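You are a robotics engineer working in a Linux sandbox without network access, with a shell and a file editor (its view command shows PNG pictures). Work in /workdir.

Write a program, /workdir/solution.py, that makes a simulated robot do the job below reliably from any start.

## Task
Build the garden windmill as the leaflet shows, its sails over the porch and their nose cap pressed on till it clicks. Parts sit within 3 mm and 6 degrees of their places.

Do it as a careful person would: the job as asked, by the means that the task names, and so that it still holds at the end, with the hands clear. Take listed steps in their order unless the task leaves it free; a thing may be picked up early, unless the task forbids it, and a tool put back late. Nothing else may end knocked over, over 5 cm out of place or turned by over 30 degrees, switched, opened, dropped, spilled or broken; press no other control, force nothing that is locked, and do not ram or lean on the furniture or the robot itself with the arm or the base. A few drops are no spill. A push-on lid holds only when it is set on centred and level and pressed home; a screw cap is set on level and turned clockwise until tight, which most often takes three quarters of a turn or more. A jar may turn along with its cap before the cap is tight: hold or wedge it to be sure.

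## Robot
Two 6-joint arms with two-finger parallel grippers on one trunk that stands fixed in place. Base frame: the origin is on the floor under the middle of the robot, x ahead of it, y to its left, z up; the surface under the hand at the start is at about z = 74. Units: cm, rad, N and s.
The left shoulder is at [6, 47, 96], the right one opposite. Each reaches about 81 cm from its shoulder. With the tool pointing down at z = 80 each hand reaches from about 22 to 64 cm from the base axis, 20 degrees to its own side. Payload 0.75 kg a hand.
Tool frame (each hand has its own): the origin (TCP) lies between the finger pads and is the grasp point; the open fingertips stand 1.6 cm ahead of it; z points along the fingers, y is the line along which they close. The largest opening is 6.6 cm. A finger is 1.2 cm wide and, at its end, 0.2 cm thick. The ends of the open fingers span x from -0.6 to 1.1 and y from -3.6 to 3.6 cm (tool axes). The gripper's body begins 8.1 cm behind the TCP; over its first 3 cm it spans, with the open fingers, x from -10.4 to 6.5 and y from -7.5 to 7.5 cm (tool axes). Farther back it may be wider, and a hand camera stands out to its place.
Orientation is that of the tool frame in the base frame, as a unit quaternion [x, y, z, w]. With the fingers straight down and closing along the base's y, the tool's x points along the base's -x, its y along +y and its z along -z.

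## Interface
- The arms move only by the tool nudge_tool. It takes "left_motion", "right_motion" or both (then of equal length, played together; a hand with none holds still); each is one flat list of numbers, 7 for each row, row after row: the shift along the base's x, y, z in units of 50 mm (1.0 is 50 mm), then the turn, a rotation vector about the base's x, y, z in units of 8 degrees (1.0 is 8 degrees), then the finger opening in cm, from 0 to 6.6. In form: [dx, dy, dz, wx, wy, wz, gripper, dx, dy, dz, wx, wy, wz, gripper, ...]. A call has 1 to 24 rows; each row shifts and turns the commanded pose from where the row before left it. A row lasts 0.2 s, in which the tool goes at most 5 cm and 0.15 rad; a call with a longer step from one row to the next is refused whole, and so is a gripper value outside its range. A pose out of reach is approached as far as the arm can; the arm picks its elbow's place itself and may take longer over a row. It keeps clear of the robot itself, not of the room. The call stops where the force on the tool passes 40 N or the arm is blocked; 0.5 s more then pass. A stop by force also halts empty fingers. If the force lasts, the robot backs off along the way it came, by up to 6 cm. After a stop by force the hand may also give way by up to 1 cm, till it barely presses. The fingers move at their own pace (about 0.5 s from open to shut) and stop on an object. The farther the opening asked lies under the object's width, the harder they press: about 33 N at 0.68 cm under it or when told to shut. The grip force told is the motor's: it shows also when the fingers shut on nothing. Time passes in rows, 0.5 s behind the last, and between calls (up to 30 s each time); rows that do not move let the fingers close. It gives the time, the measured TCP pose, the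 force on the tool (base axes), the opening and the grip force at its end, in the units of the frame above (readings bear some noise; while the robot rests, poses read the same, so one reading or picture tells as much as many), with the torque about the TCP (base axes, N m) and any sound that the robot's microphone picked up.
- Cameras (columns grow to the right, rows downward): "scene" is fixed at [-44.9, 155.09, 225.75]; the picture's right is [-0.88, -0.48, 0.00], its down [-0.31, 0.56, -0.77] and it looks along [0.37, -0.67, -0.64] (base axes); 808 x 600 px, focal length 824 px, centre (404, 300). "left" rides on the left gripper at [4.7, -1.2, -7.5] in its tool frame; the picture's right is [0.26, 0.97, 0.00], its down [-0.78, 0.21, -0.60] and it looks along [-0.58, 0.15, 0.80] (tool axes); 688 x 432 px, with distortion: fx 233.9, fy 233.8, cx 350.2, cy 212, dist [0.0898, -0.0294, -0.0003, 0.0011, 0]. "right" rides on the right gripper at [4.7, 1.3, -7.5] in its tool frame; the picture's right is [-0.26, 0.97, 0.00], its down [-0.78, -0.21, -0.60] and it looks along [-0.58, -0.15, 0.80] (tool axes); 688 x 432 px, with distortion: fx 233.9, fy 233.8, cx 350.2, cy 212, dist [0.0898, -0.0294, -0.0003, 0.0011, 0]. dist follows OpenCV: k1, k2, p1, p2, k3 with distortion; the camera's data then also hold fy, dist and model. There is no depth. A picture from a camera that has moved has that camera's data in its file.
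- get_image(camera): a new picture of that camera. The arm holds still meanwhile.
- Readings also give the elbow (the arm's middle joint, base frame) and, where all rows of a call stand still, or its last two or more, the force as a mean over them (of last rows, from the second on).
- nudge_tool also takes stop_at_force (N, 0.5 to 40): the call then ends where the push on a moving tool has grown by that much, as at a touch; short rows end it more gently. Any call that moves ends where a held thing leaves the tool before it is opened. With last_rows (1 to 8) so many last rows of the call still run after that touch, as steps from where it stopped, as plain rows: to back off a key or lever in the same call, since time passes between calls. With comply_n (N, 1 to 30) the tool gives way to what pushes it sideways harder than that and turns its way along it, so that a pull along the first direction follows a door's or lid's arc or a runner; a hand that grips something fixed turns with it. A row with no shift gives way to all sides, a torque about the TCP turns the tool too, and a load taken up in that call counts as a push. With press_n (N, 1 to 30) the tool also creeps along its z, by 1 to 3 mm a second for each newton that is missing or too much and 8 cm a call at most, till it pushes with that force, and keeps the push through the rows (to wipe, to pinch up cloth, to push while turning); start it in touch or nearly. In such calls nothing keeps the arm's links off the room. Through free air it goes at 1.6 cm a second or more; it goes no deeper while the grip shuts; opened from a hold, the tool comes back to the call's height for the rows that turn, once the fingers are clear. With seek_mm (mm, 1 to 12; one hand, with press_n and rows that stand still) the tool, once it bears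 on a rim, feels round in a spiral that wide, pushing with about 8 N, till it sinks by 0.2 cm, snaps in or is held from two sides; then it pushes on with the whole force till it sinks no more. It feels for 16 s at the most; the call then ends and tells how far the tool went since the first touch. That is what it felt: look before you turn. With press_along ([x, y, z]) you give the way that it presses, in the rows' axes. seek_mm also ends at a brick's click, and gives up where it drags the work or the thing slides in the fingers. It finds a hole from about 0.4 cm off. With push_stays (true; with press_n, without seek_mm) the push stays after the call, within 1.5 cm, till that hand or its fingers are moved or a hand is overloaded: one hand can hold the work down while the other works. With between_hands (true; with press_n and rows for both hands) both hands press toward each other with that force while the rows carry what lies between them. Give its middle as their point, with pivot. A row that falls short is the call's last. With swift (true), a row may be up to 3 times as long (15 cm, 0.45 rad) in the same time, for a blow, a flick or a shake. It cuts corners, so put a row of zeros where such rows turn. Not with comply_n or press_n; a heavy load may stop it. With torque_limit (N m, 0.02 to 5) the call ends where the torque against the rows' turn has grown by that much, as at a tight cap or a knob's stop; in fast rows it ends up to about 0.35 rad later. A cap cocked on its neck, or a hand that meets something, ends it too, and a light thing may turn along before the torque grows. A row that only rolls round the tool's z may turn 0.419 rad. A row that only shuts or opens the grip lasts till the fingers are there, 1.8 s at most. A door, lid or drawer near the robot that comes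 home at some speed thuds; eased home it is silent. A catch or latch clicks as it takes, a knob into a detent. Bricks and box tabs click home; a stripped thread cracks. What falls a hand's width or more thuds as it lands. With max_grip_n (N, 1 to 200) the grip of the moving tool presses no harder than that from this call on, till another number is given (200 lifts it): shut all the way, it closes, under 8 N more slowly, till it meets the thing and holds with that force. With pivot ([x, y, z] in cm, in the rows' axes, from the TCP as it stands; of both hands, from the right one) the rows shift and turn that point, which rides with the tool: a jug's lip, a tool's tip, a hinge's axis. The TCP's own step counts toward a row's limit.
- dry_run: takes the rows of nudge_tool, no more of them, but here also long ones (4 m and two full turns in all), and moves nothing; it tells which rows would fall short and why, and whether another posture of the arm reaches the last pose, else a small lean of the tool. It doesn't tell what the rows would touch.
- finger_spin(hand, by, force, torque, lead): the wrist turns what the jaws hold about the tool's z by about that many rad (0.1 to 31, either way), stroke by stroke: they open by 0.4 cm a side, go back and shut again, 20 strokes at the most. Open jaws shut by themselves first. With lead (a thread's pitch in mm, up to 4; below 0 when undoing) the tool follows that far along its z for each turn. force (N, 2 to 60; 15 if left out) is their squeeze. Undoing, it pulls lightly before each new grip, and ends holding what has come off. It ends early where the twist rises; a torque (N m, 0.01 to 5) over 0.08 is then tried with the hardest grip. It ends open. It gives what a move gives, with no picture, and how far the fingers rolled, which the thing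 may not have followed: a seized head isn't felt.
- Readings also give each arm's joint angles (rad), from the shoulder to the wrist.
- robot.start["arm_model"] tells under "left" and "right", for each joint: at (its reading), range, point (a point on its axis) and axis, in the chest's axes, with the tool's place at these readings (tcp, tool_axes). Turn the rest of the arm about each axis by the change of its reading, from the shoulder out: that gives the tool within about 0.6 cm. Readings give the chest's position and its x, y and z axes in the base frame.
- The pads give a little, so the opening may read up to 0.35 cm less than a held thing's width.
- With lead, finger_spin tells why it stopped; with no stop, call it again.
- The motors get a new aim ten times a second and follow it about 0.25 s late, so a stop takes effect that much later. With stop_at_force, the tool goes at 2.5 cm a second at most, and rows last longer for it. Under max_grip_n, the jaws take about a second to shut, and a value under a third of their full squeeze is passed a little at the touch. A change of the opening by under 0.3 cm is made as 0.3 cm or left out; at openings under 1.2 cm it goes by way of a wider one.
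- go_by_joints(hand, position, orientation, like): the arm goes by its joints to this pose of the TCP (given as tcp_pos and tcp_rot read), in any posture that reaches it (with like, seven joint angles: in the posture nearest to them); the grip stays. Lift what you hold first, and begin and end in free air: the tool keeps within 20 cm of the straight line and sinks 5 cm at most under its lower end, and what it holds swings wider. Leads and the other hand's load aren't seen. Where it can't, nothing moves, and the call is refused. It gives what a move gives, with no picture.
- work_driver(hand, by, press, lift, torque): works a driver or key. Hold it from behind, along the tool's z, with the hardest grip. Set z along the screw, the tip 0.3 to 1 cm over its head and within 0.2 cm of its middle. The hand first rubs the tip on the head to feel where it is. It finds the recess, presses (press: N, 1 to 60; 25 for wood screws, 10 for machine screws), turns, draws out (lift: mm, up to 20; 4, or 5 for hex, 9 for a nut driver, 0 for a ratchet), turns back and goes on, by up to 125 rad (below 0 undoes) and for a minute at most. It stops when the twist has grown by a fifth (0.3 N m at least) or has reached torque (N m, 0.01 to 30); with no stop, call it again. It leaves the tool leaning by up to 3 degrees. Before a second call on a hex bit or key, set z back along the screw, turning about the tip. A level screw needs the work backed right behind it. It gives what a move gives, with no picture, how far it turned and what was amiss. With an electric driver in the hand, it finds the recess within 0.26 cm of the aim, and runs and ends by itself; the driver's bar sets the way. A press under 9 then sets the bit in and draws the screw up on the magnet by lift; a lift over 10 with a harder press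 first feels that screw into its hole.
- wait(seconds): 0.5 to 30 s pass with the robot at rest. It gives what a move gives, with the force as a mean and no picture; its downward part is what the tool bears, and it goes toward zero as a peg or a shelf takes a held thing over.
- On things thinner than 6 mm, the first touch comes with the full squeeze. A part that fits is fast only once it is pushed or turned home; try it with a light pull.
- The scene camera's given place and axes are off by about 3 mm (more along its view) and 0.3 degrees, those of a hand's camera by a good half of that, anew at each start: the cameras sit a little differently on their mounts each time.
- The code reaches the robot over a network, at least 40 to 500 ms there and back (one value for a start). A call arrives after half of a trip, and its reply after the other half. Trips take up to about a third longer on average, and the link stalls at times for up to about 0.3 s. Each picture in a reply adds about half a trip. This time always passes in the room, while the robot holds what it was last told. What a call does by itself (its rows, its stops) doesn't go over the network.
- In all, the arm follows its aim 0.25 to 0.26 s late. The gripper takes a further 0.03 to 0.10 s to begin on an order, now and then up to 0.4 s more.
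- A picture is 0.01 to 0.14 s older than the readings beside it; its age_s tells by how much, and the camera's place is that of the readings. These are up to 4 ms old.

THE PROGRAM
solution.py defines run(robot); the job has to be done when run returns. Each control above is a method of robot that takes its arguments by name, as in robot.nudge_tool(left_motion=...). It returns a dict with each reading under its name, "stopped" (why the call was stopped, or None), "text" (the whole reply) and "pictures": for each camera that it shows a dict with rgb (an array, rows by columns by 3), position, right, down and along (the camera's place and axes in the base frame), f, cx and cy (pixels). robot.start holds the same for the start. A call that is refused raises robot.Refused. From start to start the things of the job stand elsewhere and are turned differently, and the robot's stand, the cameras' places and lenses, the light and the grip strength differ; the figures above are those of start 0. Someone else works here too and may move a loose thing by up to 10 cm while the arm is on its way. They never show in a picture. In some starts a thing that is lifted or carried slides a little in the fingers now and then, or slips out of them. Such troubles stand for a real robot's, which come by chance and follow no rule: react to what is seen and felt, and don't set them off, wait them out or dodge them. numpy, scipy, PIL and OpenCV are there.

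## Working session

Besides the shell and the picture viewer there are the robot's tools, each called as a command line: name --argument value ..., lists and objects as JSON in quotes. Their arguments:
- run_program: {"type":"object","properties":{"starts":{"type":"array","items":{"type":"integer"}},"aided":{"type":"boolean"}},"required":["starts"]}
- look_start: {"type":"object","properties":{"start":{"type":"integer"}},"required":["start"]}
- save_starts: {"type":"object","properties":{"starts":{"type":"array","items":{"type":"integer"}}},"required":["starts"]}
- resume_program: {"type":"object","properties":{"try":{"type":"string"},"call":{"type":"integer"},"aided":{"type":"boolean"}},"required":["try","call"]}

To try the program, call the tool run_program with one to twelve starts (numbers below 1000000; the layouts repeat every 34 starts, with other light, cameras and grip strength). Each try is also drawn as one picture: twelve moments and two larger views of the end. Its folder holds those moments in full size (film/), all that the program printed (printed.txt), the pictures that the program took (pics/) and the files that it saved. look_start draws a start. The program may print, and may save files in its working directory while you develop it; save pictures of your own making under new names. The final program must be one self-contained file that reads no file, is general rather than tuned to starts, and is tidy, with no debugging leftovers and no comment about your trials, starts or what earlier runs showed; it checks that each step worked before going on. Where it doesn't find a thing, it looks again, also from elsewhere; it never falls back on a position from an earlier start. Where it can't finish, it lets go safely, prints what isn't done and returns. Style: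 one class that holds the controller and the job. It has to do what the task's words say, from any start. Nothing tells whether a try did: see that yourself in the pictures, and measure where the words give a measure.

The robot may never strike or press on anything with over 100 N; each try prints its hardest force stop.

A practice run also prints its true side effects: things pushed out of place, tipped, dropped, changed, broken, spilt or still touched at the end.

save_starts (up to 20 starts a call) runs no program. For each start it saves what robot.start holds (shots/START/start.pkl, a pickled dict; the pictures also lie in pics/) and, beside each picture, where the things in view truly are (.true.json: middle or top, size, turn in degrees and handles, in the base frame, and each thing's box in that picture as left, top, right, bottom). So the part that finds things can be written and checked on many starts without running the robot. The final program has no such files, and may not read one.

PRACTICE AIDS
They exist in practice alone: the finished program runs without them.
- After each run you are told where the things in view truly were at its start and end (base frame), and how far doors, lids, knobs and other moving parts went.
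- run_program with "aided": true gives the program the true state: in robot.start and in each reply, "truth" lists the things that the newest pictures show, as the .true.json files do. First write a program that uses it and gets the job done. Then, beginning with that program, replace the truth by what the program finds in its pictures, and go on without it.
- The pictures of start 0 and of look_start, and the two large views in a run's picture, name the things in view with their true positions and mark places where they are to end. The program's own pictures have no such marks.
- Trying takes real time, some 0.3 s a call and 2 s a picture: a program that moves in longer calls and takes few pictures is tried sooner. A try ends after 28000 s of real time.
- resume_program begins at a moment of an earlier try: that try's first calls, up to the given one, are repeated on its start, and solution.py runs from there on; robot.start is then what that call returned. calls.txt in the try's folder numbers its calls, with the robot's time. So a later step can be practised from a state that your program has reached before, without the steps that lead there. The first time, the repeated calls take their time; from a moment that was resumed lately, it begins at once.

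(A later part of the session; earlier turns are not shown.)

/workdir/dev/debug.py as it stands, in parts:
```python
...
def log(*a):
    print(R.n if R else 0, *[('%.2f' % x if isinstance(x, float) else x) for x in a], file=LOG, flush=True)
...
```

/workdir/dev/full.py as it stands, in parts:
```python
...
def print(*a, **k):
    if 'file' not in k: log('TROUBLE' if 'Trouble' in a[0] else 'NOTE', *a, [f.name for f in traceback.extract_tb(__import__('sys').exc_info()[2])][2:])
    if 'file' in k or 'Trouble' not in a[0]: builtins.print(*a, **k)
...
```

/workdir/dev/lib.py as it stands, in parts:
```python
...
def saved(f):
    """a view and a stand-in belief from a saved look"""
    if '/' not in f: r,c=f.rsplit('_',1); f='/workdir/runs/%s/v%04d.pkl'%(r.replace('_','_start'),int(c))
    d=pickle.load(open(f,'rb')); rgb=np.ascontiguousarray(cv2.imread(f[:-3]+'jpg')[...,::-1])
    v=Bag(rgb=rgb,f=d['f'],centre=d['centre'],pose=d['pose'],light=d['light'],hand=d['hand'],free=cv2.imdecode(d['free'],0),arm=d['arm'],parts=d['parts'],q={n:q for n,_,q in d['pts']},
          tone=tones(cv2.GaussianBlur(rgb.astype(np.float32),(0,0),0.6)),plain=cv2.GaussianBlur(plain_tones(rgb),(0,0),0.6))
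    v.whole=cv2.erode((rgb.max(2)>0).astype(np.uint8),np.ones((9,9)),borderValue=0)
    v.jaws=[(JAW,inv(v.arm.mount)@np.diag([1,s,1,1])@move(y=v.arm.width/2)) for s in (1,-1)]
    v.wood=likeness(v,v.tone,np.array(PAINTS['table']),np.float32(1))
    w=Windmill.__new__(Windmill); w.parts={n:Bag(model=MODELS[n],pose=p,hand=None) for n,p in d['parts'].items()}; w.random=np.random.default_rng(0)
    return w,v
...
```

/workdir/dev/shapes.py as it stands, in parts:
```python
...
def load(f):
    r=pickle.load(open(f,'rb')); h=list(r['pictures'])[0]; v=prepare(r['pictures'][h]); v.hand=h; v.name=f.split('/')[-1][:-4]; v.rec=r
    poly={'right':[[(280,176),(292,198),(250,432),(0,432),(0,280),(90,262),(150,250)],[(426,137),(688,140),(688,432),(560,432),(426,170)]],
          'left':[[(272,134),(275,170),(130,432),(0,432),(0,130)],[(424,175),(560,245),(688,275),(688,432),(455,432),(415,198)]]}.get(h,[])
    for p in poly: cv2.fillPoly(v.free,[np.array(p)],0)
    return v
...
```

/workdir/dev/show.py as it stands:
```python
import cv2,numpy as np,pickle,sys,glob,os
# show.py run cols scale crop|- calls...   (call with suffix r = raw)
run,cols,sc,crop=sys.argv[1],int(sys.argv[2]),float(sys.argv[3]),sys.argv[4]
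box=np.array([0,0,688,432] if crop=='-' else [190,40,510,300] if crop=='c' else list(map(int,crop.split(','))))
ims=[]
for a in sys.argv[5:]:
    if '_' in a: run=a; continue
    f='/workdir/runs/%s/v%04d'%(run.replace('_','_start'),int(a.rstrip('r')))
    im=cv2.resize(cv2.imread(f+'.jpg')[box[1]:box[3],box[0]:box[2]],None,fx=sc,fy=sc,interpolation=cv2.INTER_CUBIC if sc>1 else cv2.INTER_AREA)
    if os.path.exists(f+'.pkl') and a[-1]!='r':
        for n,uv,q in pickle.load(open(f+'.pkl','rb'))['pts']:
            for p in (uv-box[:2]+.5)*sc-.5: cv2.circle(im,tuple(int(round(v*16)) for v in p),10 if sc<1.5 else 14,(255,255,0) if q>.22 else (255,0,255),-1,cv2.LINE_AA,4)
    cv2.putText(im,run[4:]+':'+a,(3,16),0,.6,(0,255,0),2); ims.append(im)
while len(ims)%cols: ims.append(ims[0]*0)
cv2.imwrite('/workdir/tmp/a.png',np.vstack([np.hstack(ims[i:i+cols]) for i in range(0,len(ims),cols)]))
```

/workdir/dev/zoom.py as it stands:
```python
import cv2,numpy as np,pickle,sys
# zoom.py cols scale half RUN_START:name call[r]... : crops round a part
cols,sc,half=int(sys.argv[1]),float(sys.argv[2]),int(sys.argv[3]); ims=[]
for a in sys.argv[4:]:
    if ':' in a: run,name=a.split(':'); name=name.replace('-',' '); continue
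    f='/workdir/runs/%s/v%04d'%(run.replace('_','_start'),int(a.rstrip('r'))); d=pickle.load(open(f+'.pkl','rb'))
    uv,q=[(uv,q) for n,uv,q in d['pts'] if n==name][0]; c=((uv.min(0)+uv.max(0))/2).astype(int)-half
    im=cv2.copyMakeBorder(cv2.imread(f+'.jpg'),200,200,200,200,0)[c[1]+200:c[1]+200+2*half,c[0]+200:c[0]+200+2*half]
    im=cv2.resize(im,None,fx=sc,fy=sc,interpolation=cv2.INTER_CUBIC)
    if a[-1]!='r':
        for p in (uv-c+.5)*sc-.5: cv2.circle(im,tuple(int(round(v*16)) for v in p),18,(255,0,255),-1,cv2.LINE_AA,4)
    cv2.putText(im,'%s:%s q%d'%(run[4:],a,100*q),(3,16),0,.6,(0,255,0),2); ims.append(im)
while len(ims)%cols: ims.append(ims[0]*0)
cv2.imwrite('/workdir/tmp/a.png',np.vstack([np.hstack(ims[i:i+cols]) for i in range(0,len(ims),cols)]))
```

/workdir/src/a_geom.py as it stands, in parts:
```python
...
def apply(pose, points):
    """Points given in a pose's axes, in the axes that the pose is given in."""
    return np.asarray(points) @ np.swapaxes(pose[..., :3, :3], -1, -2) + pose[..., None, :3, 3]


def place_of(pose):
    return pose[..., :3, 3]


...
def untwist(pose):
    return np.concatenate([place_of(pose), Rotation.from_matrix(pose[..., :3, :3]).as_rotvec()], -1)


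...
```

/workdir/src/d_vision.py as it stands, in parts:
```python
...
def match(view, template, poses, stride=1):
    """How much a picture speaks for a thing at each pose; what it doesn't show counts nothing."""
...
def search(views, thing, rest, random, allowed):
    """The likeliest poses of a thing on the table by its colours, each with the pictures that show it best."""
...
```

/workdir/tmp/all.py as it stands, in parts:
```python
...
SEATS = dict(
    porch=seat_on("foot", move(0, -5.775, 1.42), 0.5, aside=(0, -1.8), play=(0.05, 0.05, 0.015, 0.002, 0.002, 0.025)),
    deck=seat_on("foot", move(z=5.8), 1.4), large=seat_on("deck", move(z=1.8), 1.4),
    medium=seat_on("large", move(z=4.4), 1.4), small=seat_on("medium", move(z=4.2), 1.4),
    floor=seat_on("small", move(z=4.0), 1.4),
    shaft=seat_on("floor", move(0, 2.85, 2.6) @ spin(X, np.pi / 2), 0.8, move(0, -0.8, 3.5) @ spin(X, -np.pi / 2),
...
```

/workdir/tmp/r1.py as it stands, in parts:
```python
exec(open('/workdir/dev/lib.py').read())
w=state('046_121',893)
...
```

```bash
cd /workdir && cat > dev/fin.py <<'E'
import glob,re,numpy as np
rows=[]
for f in sorted(glob.glob('/workdir/runs/03[6-9]*/log.txt')+glob.glob('/workdir/runs/04*/log.txt')+glob.glob('/workdir/runs/05*/log.txt')+glob.glob('/workdir/runs/06*/log.txt')):
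    on=None
    for l in open(f):
        m=re.match(r'(\d+) plan (.*) to (\w+) .* (\S+)$',l)
        if m: on=m.group(3) if m.group(2)=='finial' else None; tilt=m.group(4); last=None; thud=0
        if on and ' lower ' in l: last=np.array(re.search(r'\[(.*?)\]',l).group(1).split(),float)
        if on and 'thud' in l: thud+=1
        m=re.match(r'(\d+) left finial (\w+)',l)
        if m and on and on!='None' and last is not None: rows.append((f.split('/')[-2],m.group(1),on,m.group(2),thud,tilt,last))
for on in ('roof','block'):
    r=[x for x in rows if x[2]==on]; print(on,len(r),'z hist',np.histogram([x[-1][2] for x in r],np.arange(-0.1,0.6,0.05))[0])
    for x in r:
        if x[3]=='False' or x[4] or on=='block': print('  ',*x)
E
python dev/fin.py; python dev/show.py 055_214 3 0.9 - 1074 1078 1083
```

```text
roof 146 z hist [11 18 17  7 12 27 19 21 10  0  0  0  0]
   040_start80 1073 roof False 1 0.50 [-0.01 -0.1  -0.16 -0.   -0.   -0.  ]
   055_start214 1083 roof False 1 -0.17 [ 0.03  0.05  0.27  0.   -0.   -0.  ]
block 35 z hist [ 5  2  1  0  1  4 15  3  0  0  0  0  0]
   036_start44 737 block True 0 0.50 [ 0.07 -0.07 -0.28  0.   -0.   -0.  ]
   036_start45 744 block True 0 0.34 [-0.2   0.06 -0.25  0.01 -0.    0.  ]
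   036_start46 1283 block False 0 0.17 [ 0.14  0.83 -0.15  0.01 -0.   -0.  ]
   037_start52 78 block True 0 -0.00 [-0.04  0.02 -0.05 -0.    0.    0.  ]
   038_start62 719 block True 0 0.77 [ 0.13 -0.26 -0.04 -0.   -0.01 -0.  ]
   038_start65 931 block True 0 0.17 [-0.03 -0.03 -0.07 -0.   -0.    0.  ]
   038_start71 1018 block True 0 0.17 [ 0.2  -0.09 -0.1  -0.    0.    0.01]
   040_start101 56 block True 0 0.34 [-0.01 -0.01 -0.1  -0.   -0.   -0.01]
   040_start74 1053 block True 0 0.34 [-0.   -0.01 -0.07 -0.    0.    0.  ]
   040_start78 769 block True 0 0.50 [ 0.09  0.02 -0.06 -0.   -0.   -0.  ]
   040_start79 922 block True 0 0.34 [-0.18  0.38  0.    0.   -0.    0.  ]
   040_start80 836 block True 0 0.17 [ 0.16  0.08 -0.14 -0.   -0.    0.  ]
   041_start82 79 block True 0 0.34 [ 0.   -0.1   0.12 -0.01 -0.    0.  ]
   041_start86 83 block False 0 -0.00 [ 0.09  0.18  0.15  0.   -0.   -0.  ]
   042_start101 56 block False 1 0.17 [ 0.08  0.14  0.19 -0.   -0.    0.  ]
   042_start52 52 block True 0 -0.00 [ 0.1   0.03  0.25  0.   -0.   -0.  ]
   042_start52 69 block True 0 -0.00 [ 0.1   0.03  0.25  0.   -0.   -0.  ]
   042_start52 87 block False 0 -0.00 [ 0.1   0.03  0.25  0.   -0.   -0.  ]
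   042_start67 53 block True 0 0.17 [ 0.1   0.04  0.23  0.   -0.   -0.  ]
   042_start67 71 block True 0 0.17 [ 0.1   0.04  0.23  0.   -0.   -0.  ]
   042_start67 89 block True 0 0.17 [ 0.1   0.04  0.23  0.   -0.   -0.  ]
   042_start67 106 block True 0 0.17 [ 0.1   0.04  0.23  0.   -0.   -0.  ]
   042_start67 124 block True 0 0.17 [ 0.1   0.04  0.23  0.   -0.   -0.  ]
   042_start67 141 block True 0 0.17 [ 0.1   0.04  0.23  0.   -0.   -0.  ]
   042_start67 158 block True 0 0.17 [ 0.1   0.04  0.23  0.   -0.   -0.  ]
   042_start67 175 block True 0 0.17 [ 0.1   0.04  0.23  0.   -0.   -0.  ]
   042_start67 192 block True 0 0.17 [ 0.1   0.04  0.23  0.   -0.   -0.  ]
   042_start67 209 block True 0 0.17 [ 0.1   0.04  0.23  0.   -0.   -0.  ]
   042_start67 226 block True 0 0.17 [ 0.1   0.04  0.23  0.   -0.   -0.  ]
   042_start67 243 block True 0 0.17 [ 0.1   0.04  0.23  0.   -0.   -0.  ]
   042_start67 261 block True 0 0.17 [ 0.1   0.04  0.23  0.   -0.   -0.  ]
   042_start67 277 block True 0 0.17 [ 0.1   0.04  0.23  0.   -0.   -0.  ]
   042_start67 294 block True 0 0.17 [ 0.1   0.04  0.23  0.   -0.   -0.  ]
   042_start86 52 block True 0 -0.00 [ 0.01 -0.12  0.16  0.   -0.    0.  ]
   042_start86 70 block False 0 -0.00 [ 0.01 -0.12  0.16  0.   -0.    0.  ]
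```

View /workdir/tmp/a.png

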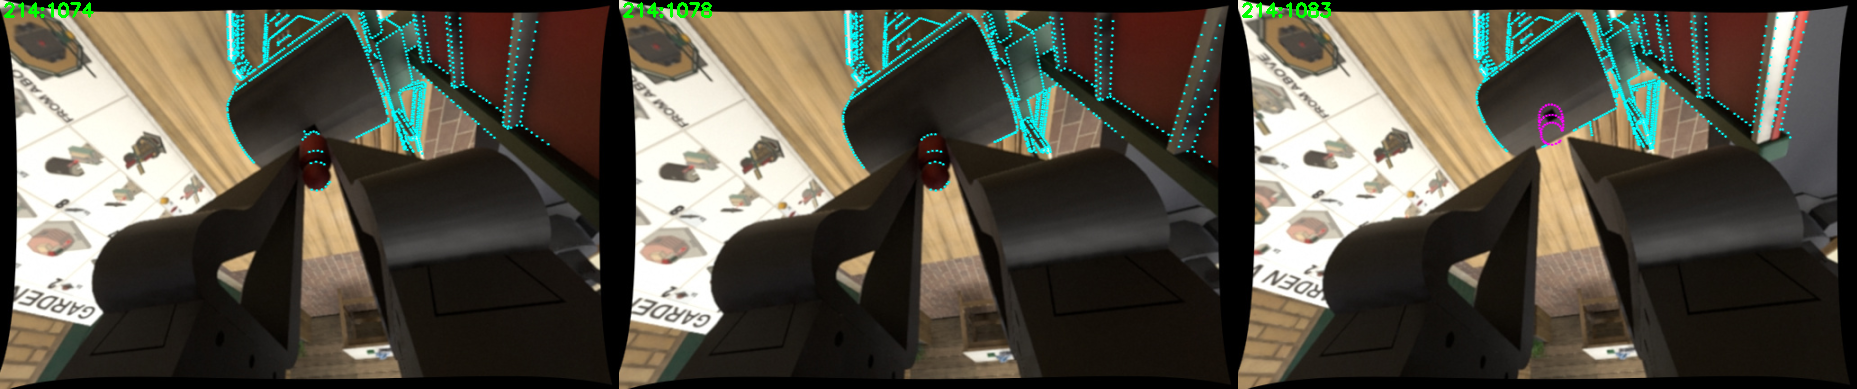

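```bash
cd /workdir && cat > dev/dropstat.py <<'E'
import glob,re,collections,sys
out=collections.defaultdict(list); n=0
for f in sorted(glob.glob('/workdir/runs/0[3-9]*/log.txt')):
    r=f.split('/')[-2]
    if int(r[:3])<37 or int(r[:3]) in (39,42,43,44,47,48,49): continue
    t=open(f).read(); n+=1; ok='is built' in t; part=None; held=0
    for l in t.split('\n'):
        m=re.match(r'(\d+) plan (\D+?)( \d)? to (\w+)',l)
        if m: part=m.group(2); held=0
        if ' held ' in l and 'left the tool' not in l: held=1
        m=re.match(r'(\d+) NOTE stopped in row (\d+).*held thing left',l)
        if m: out[part].append('%s:%s%s%s'%(r.replace('_start','_'),m.group(1),'(air)' if held else '','' if ok else ' FAIL'))
print(n,'runs')
for k,v in out.items(): print(k,len(v),'at lift',sum('air' not in x for x in v),[x for x in v if 'air' in x or 'FAIL' in x])
E
python dev/dropstat.py; python dev/show.py 055_206 3 0.9 - 917 952 1121 1130 1468 1599
```

```text
144 runs
floor 12 at lift 2 ['037_49:82(air)', '038_60:796(air)', '038_61:718(air)', '038_66:753(air)', '050_149:47(air)', '051_160:790(air)', '053_186:833(air)', '055_207:85(air)', '055_216:84(air)', '055_216:787(air)']
deck 8 at lift 1 ['037_49:143(air)', '037_49:171(air)', '045_100:256(air)', '051_160:314(air)', '052_180:286(air) FAIL', '054_198:327(air)', '054_203:162(air)']
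nose 4 at lift 0 ['037_51:97(air)', '037_54:122(air)', '037_54:149(air)', '037_58:156(air)']
finial 1 at lift 0 ['037_52:87(air)']
roof 3 at lift 2 ['037_55:165(air)']
medium 2 at lift 2 []
red 5 at lift 0 ['037_58:204(air)', '046_121:827(air) FAIL', '052_179:937(air)', '053_189:896(air)', '055_206:918(air) FAIL']
large 3 at lift 0 ['041_91:591(air)', '050_156:596(air)', '055_208:641(air)']
small 4 at lift 3 ['045_120:629(air)']
cream 2 at lift 1 ['052_179:845(air)']
```

View /workdir/tmp/a.png

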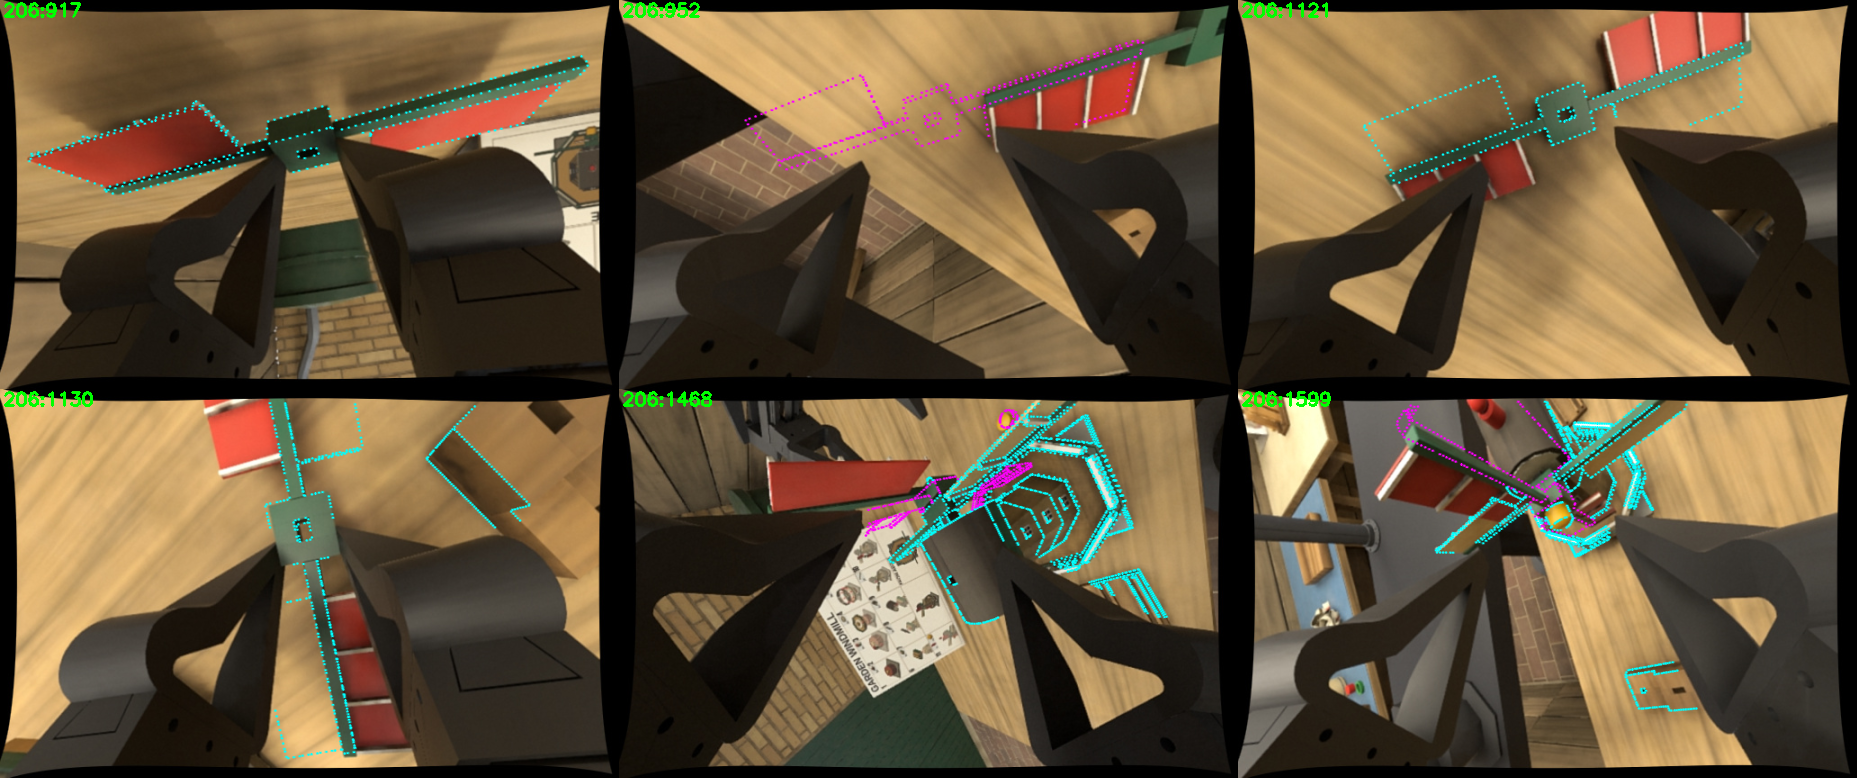

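```bash
cd /workdir && cat > tmp/t.py <<'E'
exec(open('/workdir/dev/lib.py').read())
for run,name,calls in (('055_214','railing 2',(1052,1103,1106,1108,1115,1149,1156,1160,1172,1178,1188,1282)),('054_197','railing 4',(1134,1149,1151,1214))):
  for c in calls:
    p=pickle.load(open('/workdir/runs/%s/v%04d.pkl'%(run.replace('_','_start'),c),'rb'))['parts']
    off=untwist(inv(p['deck']@SEATS[name].pose)@p[name]); print(c,off,round(off[Y]-off[3]*3.2,2),apply(p[name],[(0,0,1.6)])[0],place_of(p['deck']))
E
python tmp/t.py; python dev/zoom.py 4 4 55 055_214:railing-2 1156 1160 1172 1178 1156r 1160r 1172r 1178r
```

```text
1052 [-0.04  0.03  0.    0.    0.    0.  ] 0.03 [ 34.27 -16.56  82.23] [ 39.18 -10.68  79.83]
1103 [-0.03  0.05 -0.01 -0.02 -0.    0.  ] 0.12 [ 34.31 -16.51  82.21] [ 39.19 -10.66  79.81]
1106 [-0.06  0.04  0.01 -0.09 -0.    0.  ] 0.33 [ 34.35 -16.42  82.23] [ 39.19 -10.67  79.81]
1108 [-0.04  0.03  0.02 -0.09 -0.    0.  ] 0.32 [ 34.35 -16.45  82.26] [ 39.17 -10.69  79.82]
1115 [-0.04  0.03  0.03 -0.1  -0.   -0.  ] 0.34 [ 34.28 -16.44  82.28] [ 39.09 -10.68  79.84]
1149 [-0.04  0.04  0.   -0.02  0.   -0.  ] 0.09 [ 34.23 -16.56  82.22] [ 39.13 -10.71  79.81]
1156 [-0.02  0.09  0.09 -0.05 -0.    0.  ] 0.24 [ 34.33 -16.49  82.31] [ 39.16 -10.7   79.82]
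1160 [-0.03  0.06  0.08 -0.07 -0.   -0.  ] 0.27 [ 34.34 -16.49  82.3 ] [ 39.16 -10.7   79.82]
1172 [-0.03  0.02  0.02 -0.1   0.    0.  ] 0.35 [ 34.36 -16.46  82.23] [ 39.17 -10.7   79.82]
1178 [-0.04  0.01  0.02 -0.11 -0.    0.  ] 0.35 [ 34.36 -16.47  82.23] [ 39.18 -10.69  79.82]
1188 [-0.03 -0.    0.02 -0.11 -0.   -0.  ] 0.35 [ 34.36 -16.47  82.23] [ 39.18 -10.69  79.82]
1282 [-0.03 -0.03  0.02 -0.12 -0.    0.  ] 0.36 [ 34.35 -16.48  82.22] [ 39.17 -10.7   79.82]
1134 [-0.01  0.04 -0.    0.   -0.    0.01] 0.03 [41.8   4.28 82.22] [36.4  -1.16 79.82]
1149 [-0.02  0.03  0.04  0.14  0.    0.  ] -0.42 [41.95  4.43 82.23] [36.39 -1.17 79.8 ]
1151 [-0.03 -0.01  0.04  0.13  0.    0.  ] -0.41 [41.96  4.44 82.23] [36.38 -1.17 79.81]
1214 [-0.03  0.    0.03  0.12  0.    0.  ] -0.39 [41.96  4.44 82.22] [36.39 -1.17 79.8 ]
```

View /workdir/tmp/a.png

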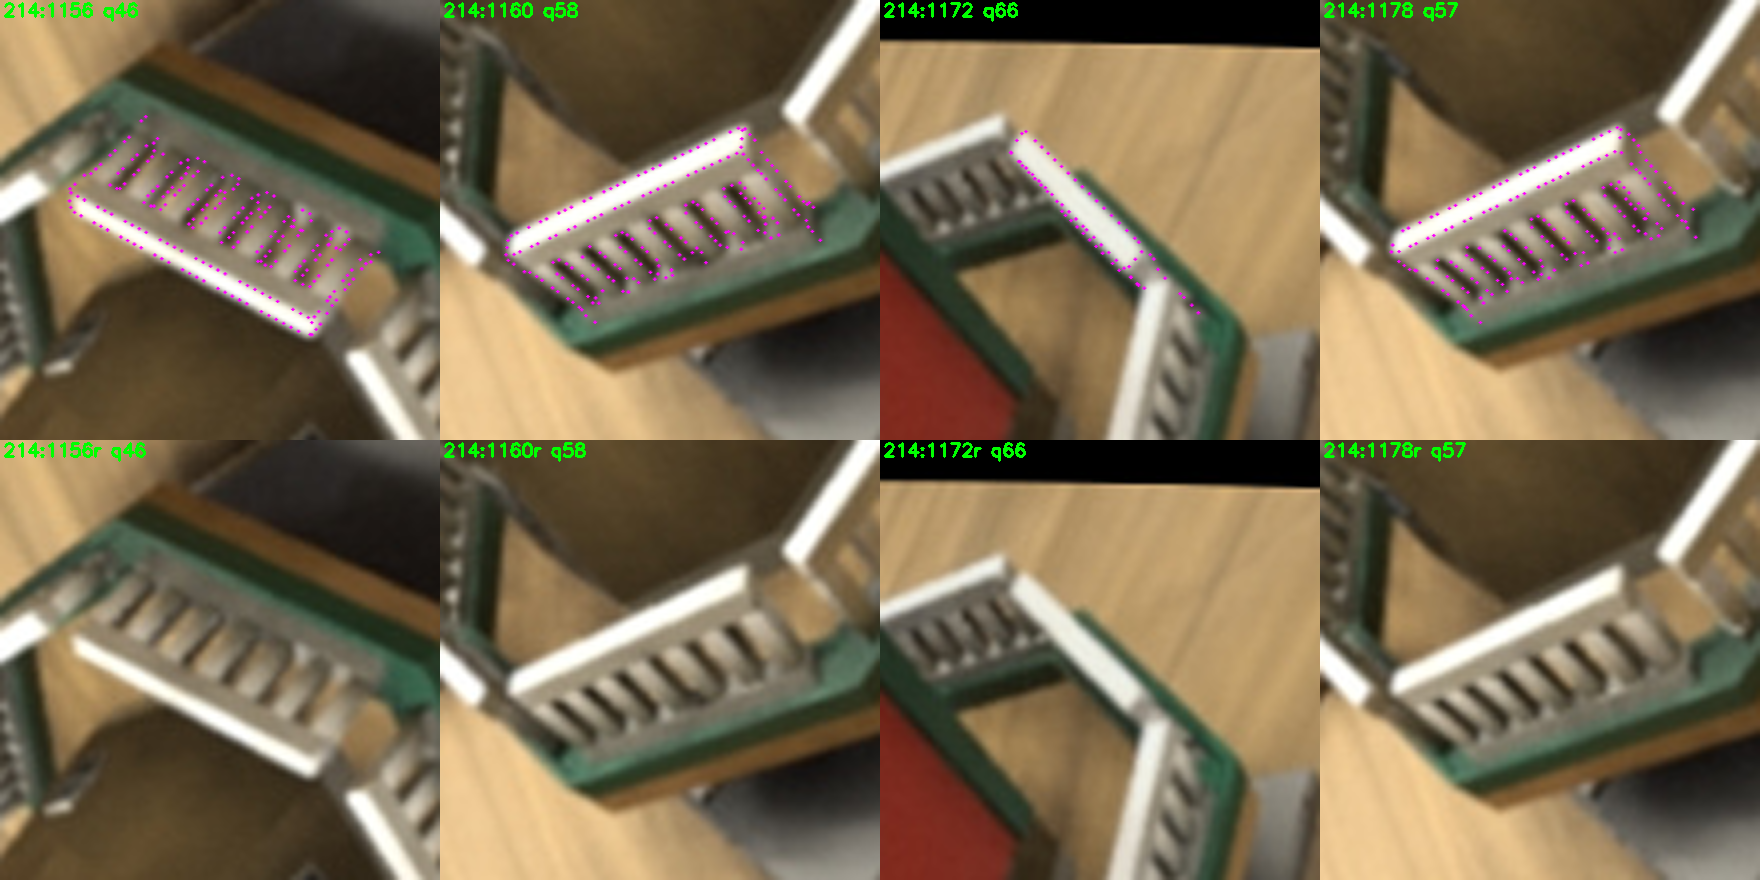

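```bash
cd /workdir && wc -l src/*.py
```

```text
   116 src/a_geom.py
   233 src/b_models.py
   160 src/c_arm.py
   451 src/d_vision.py
   520 src/e_belief.py
   117 src/f_motion.py
   298 src/g_plan.py
   593 src/h_job.py
  2488 total
```

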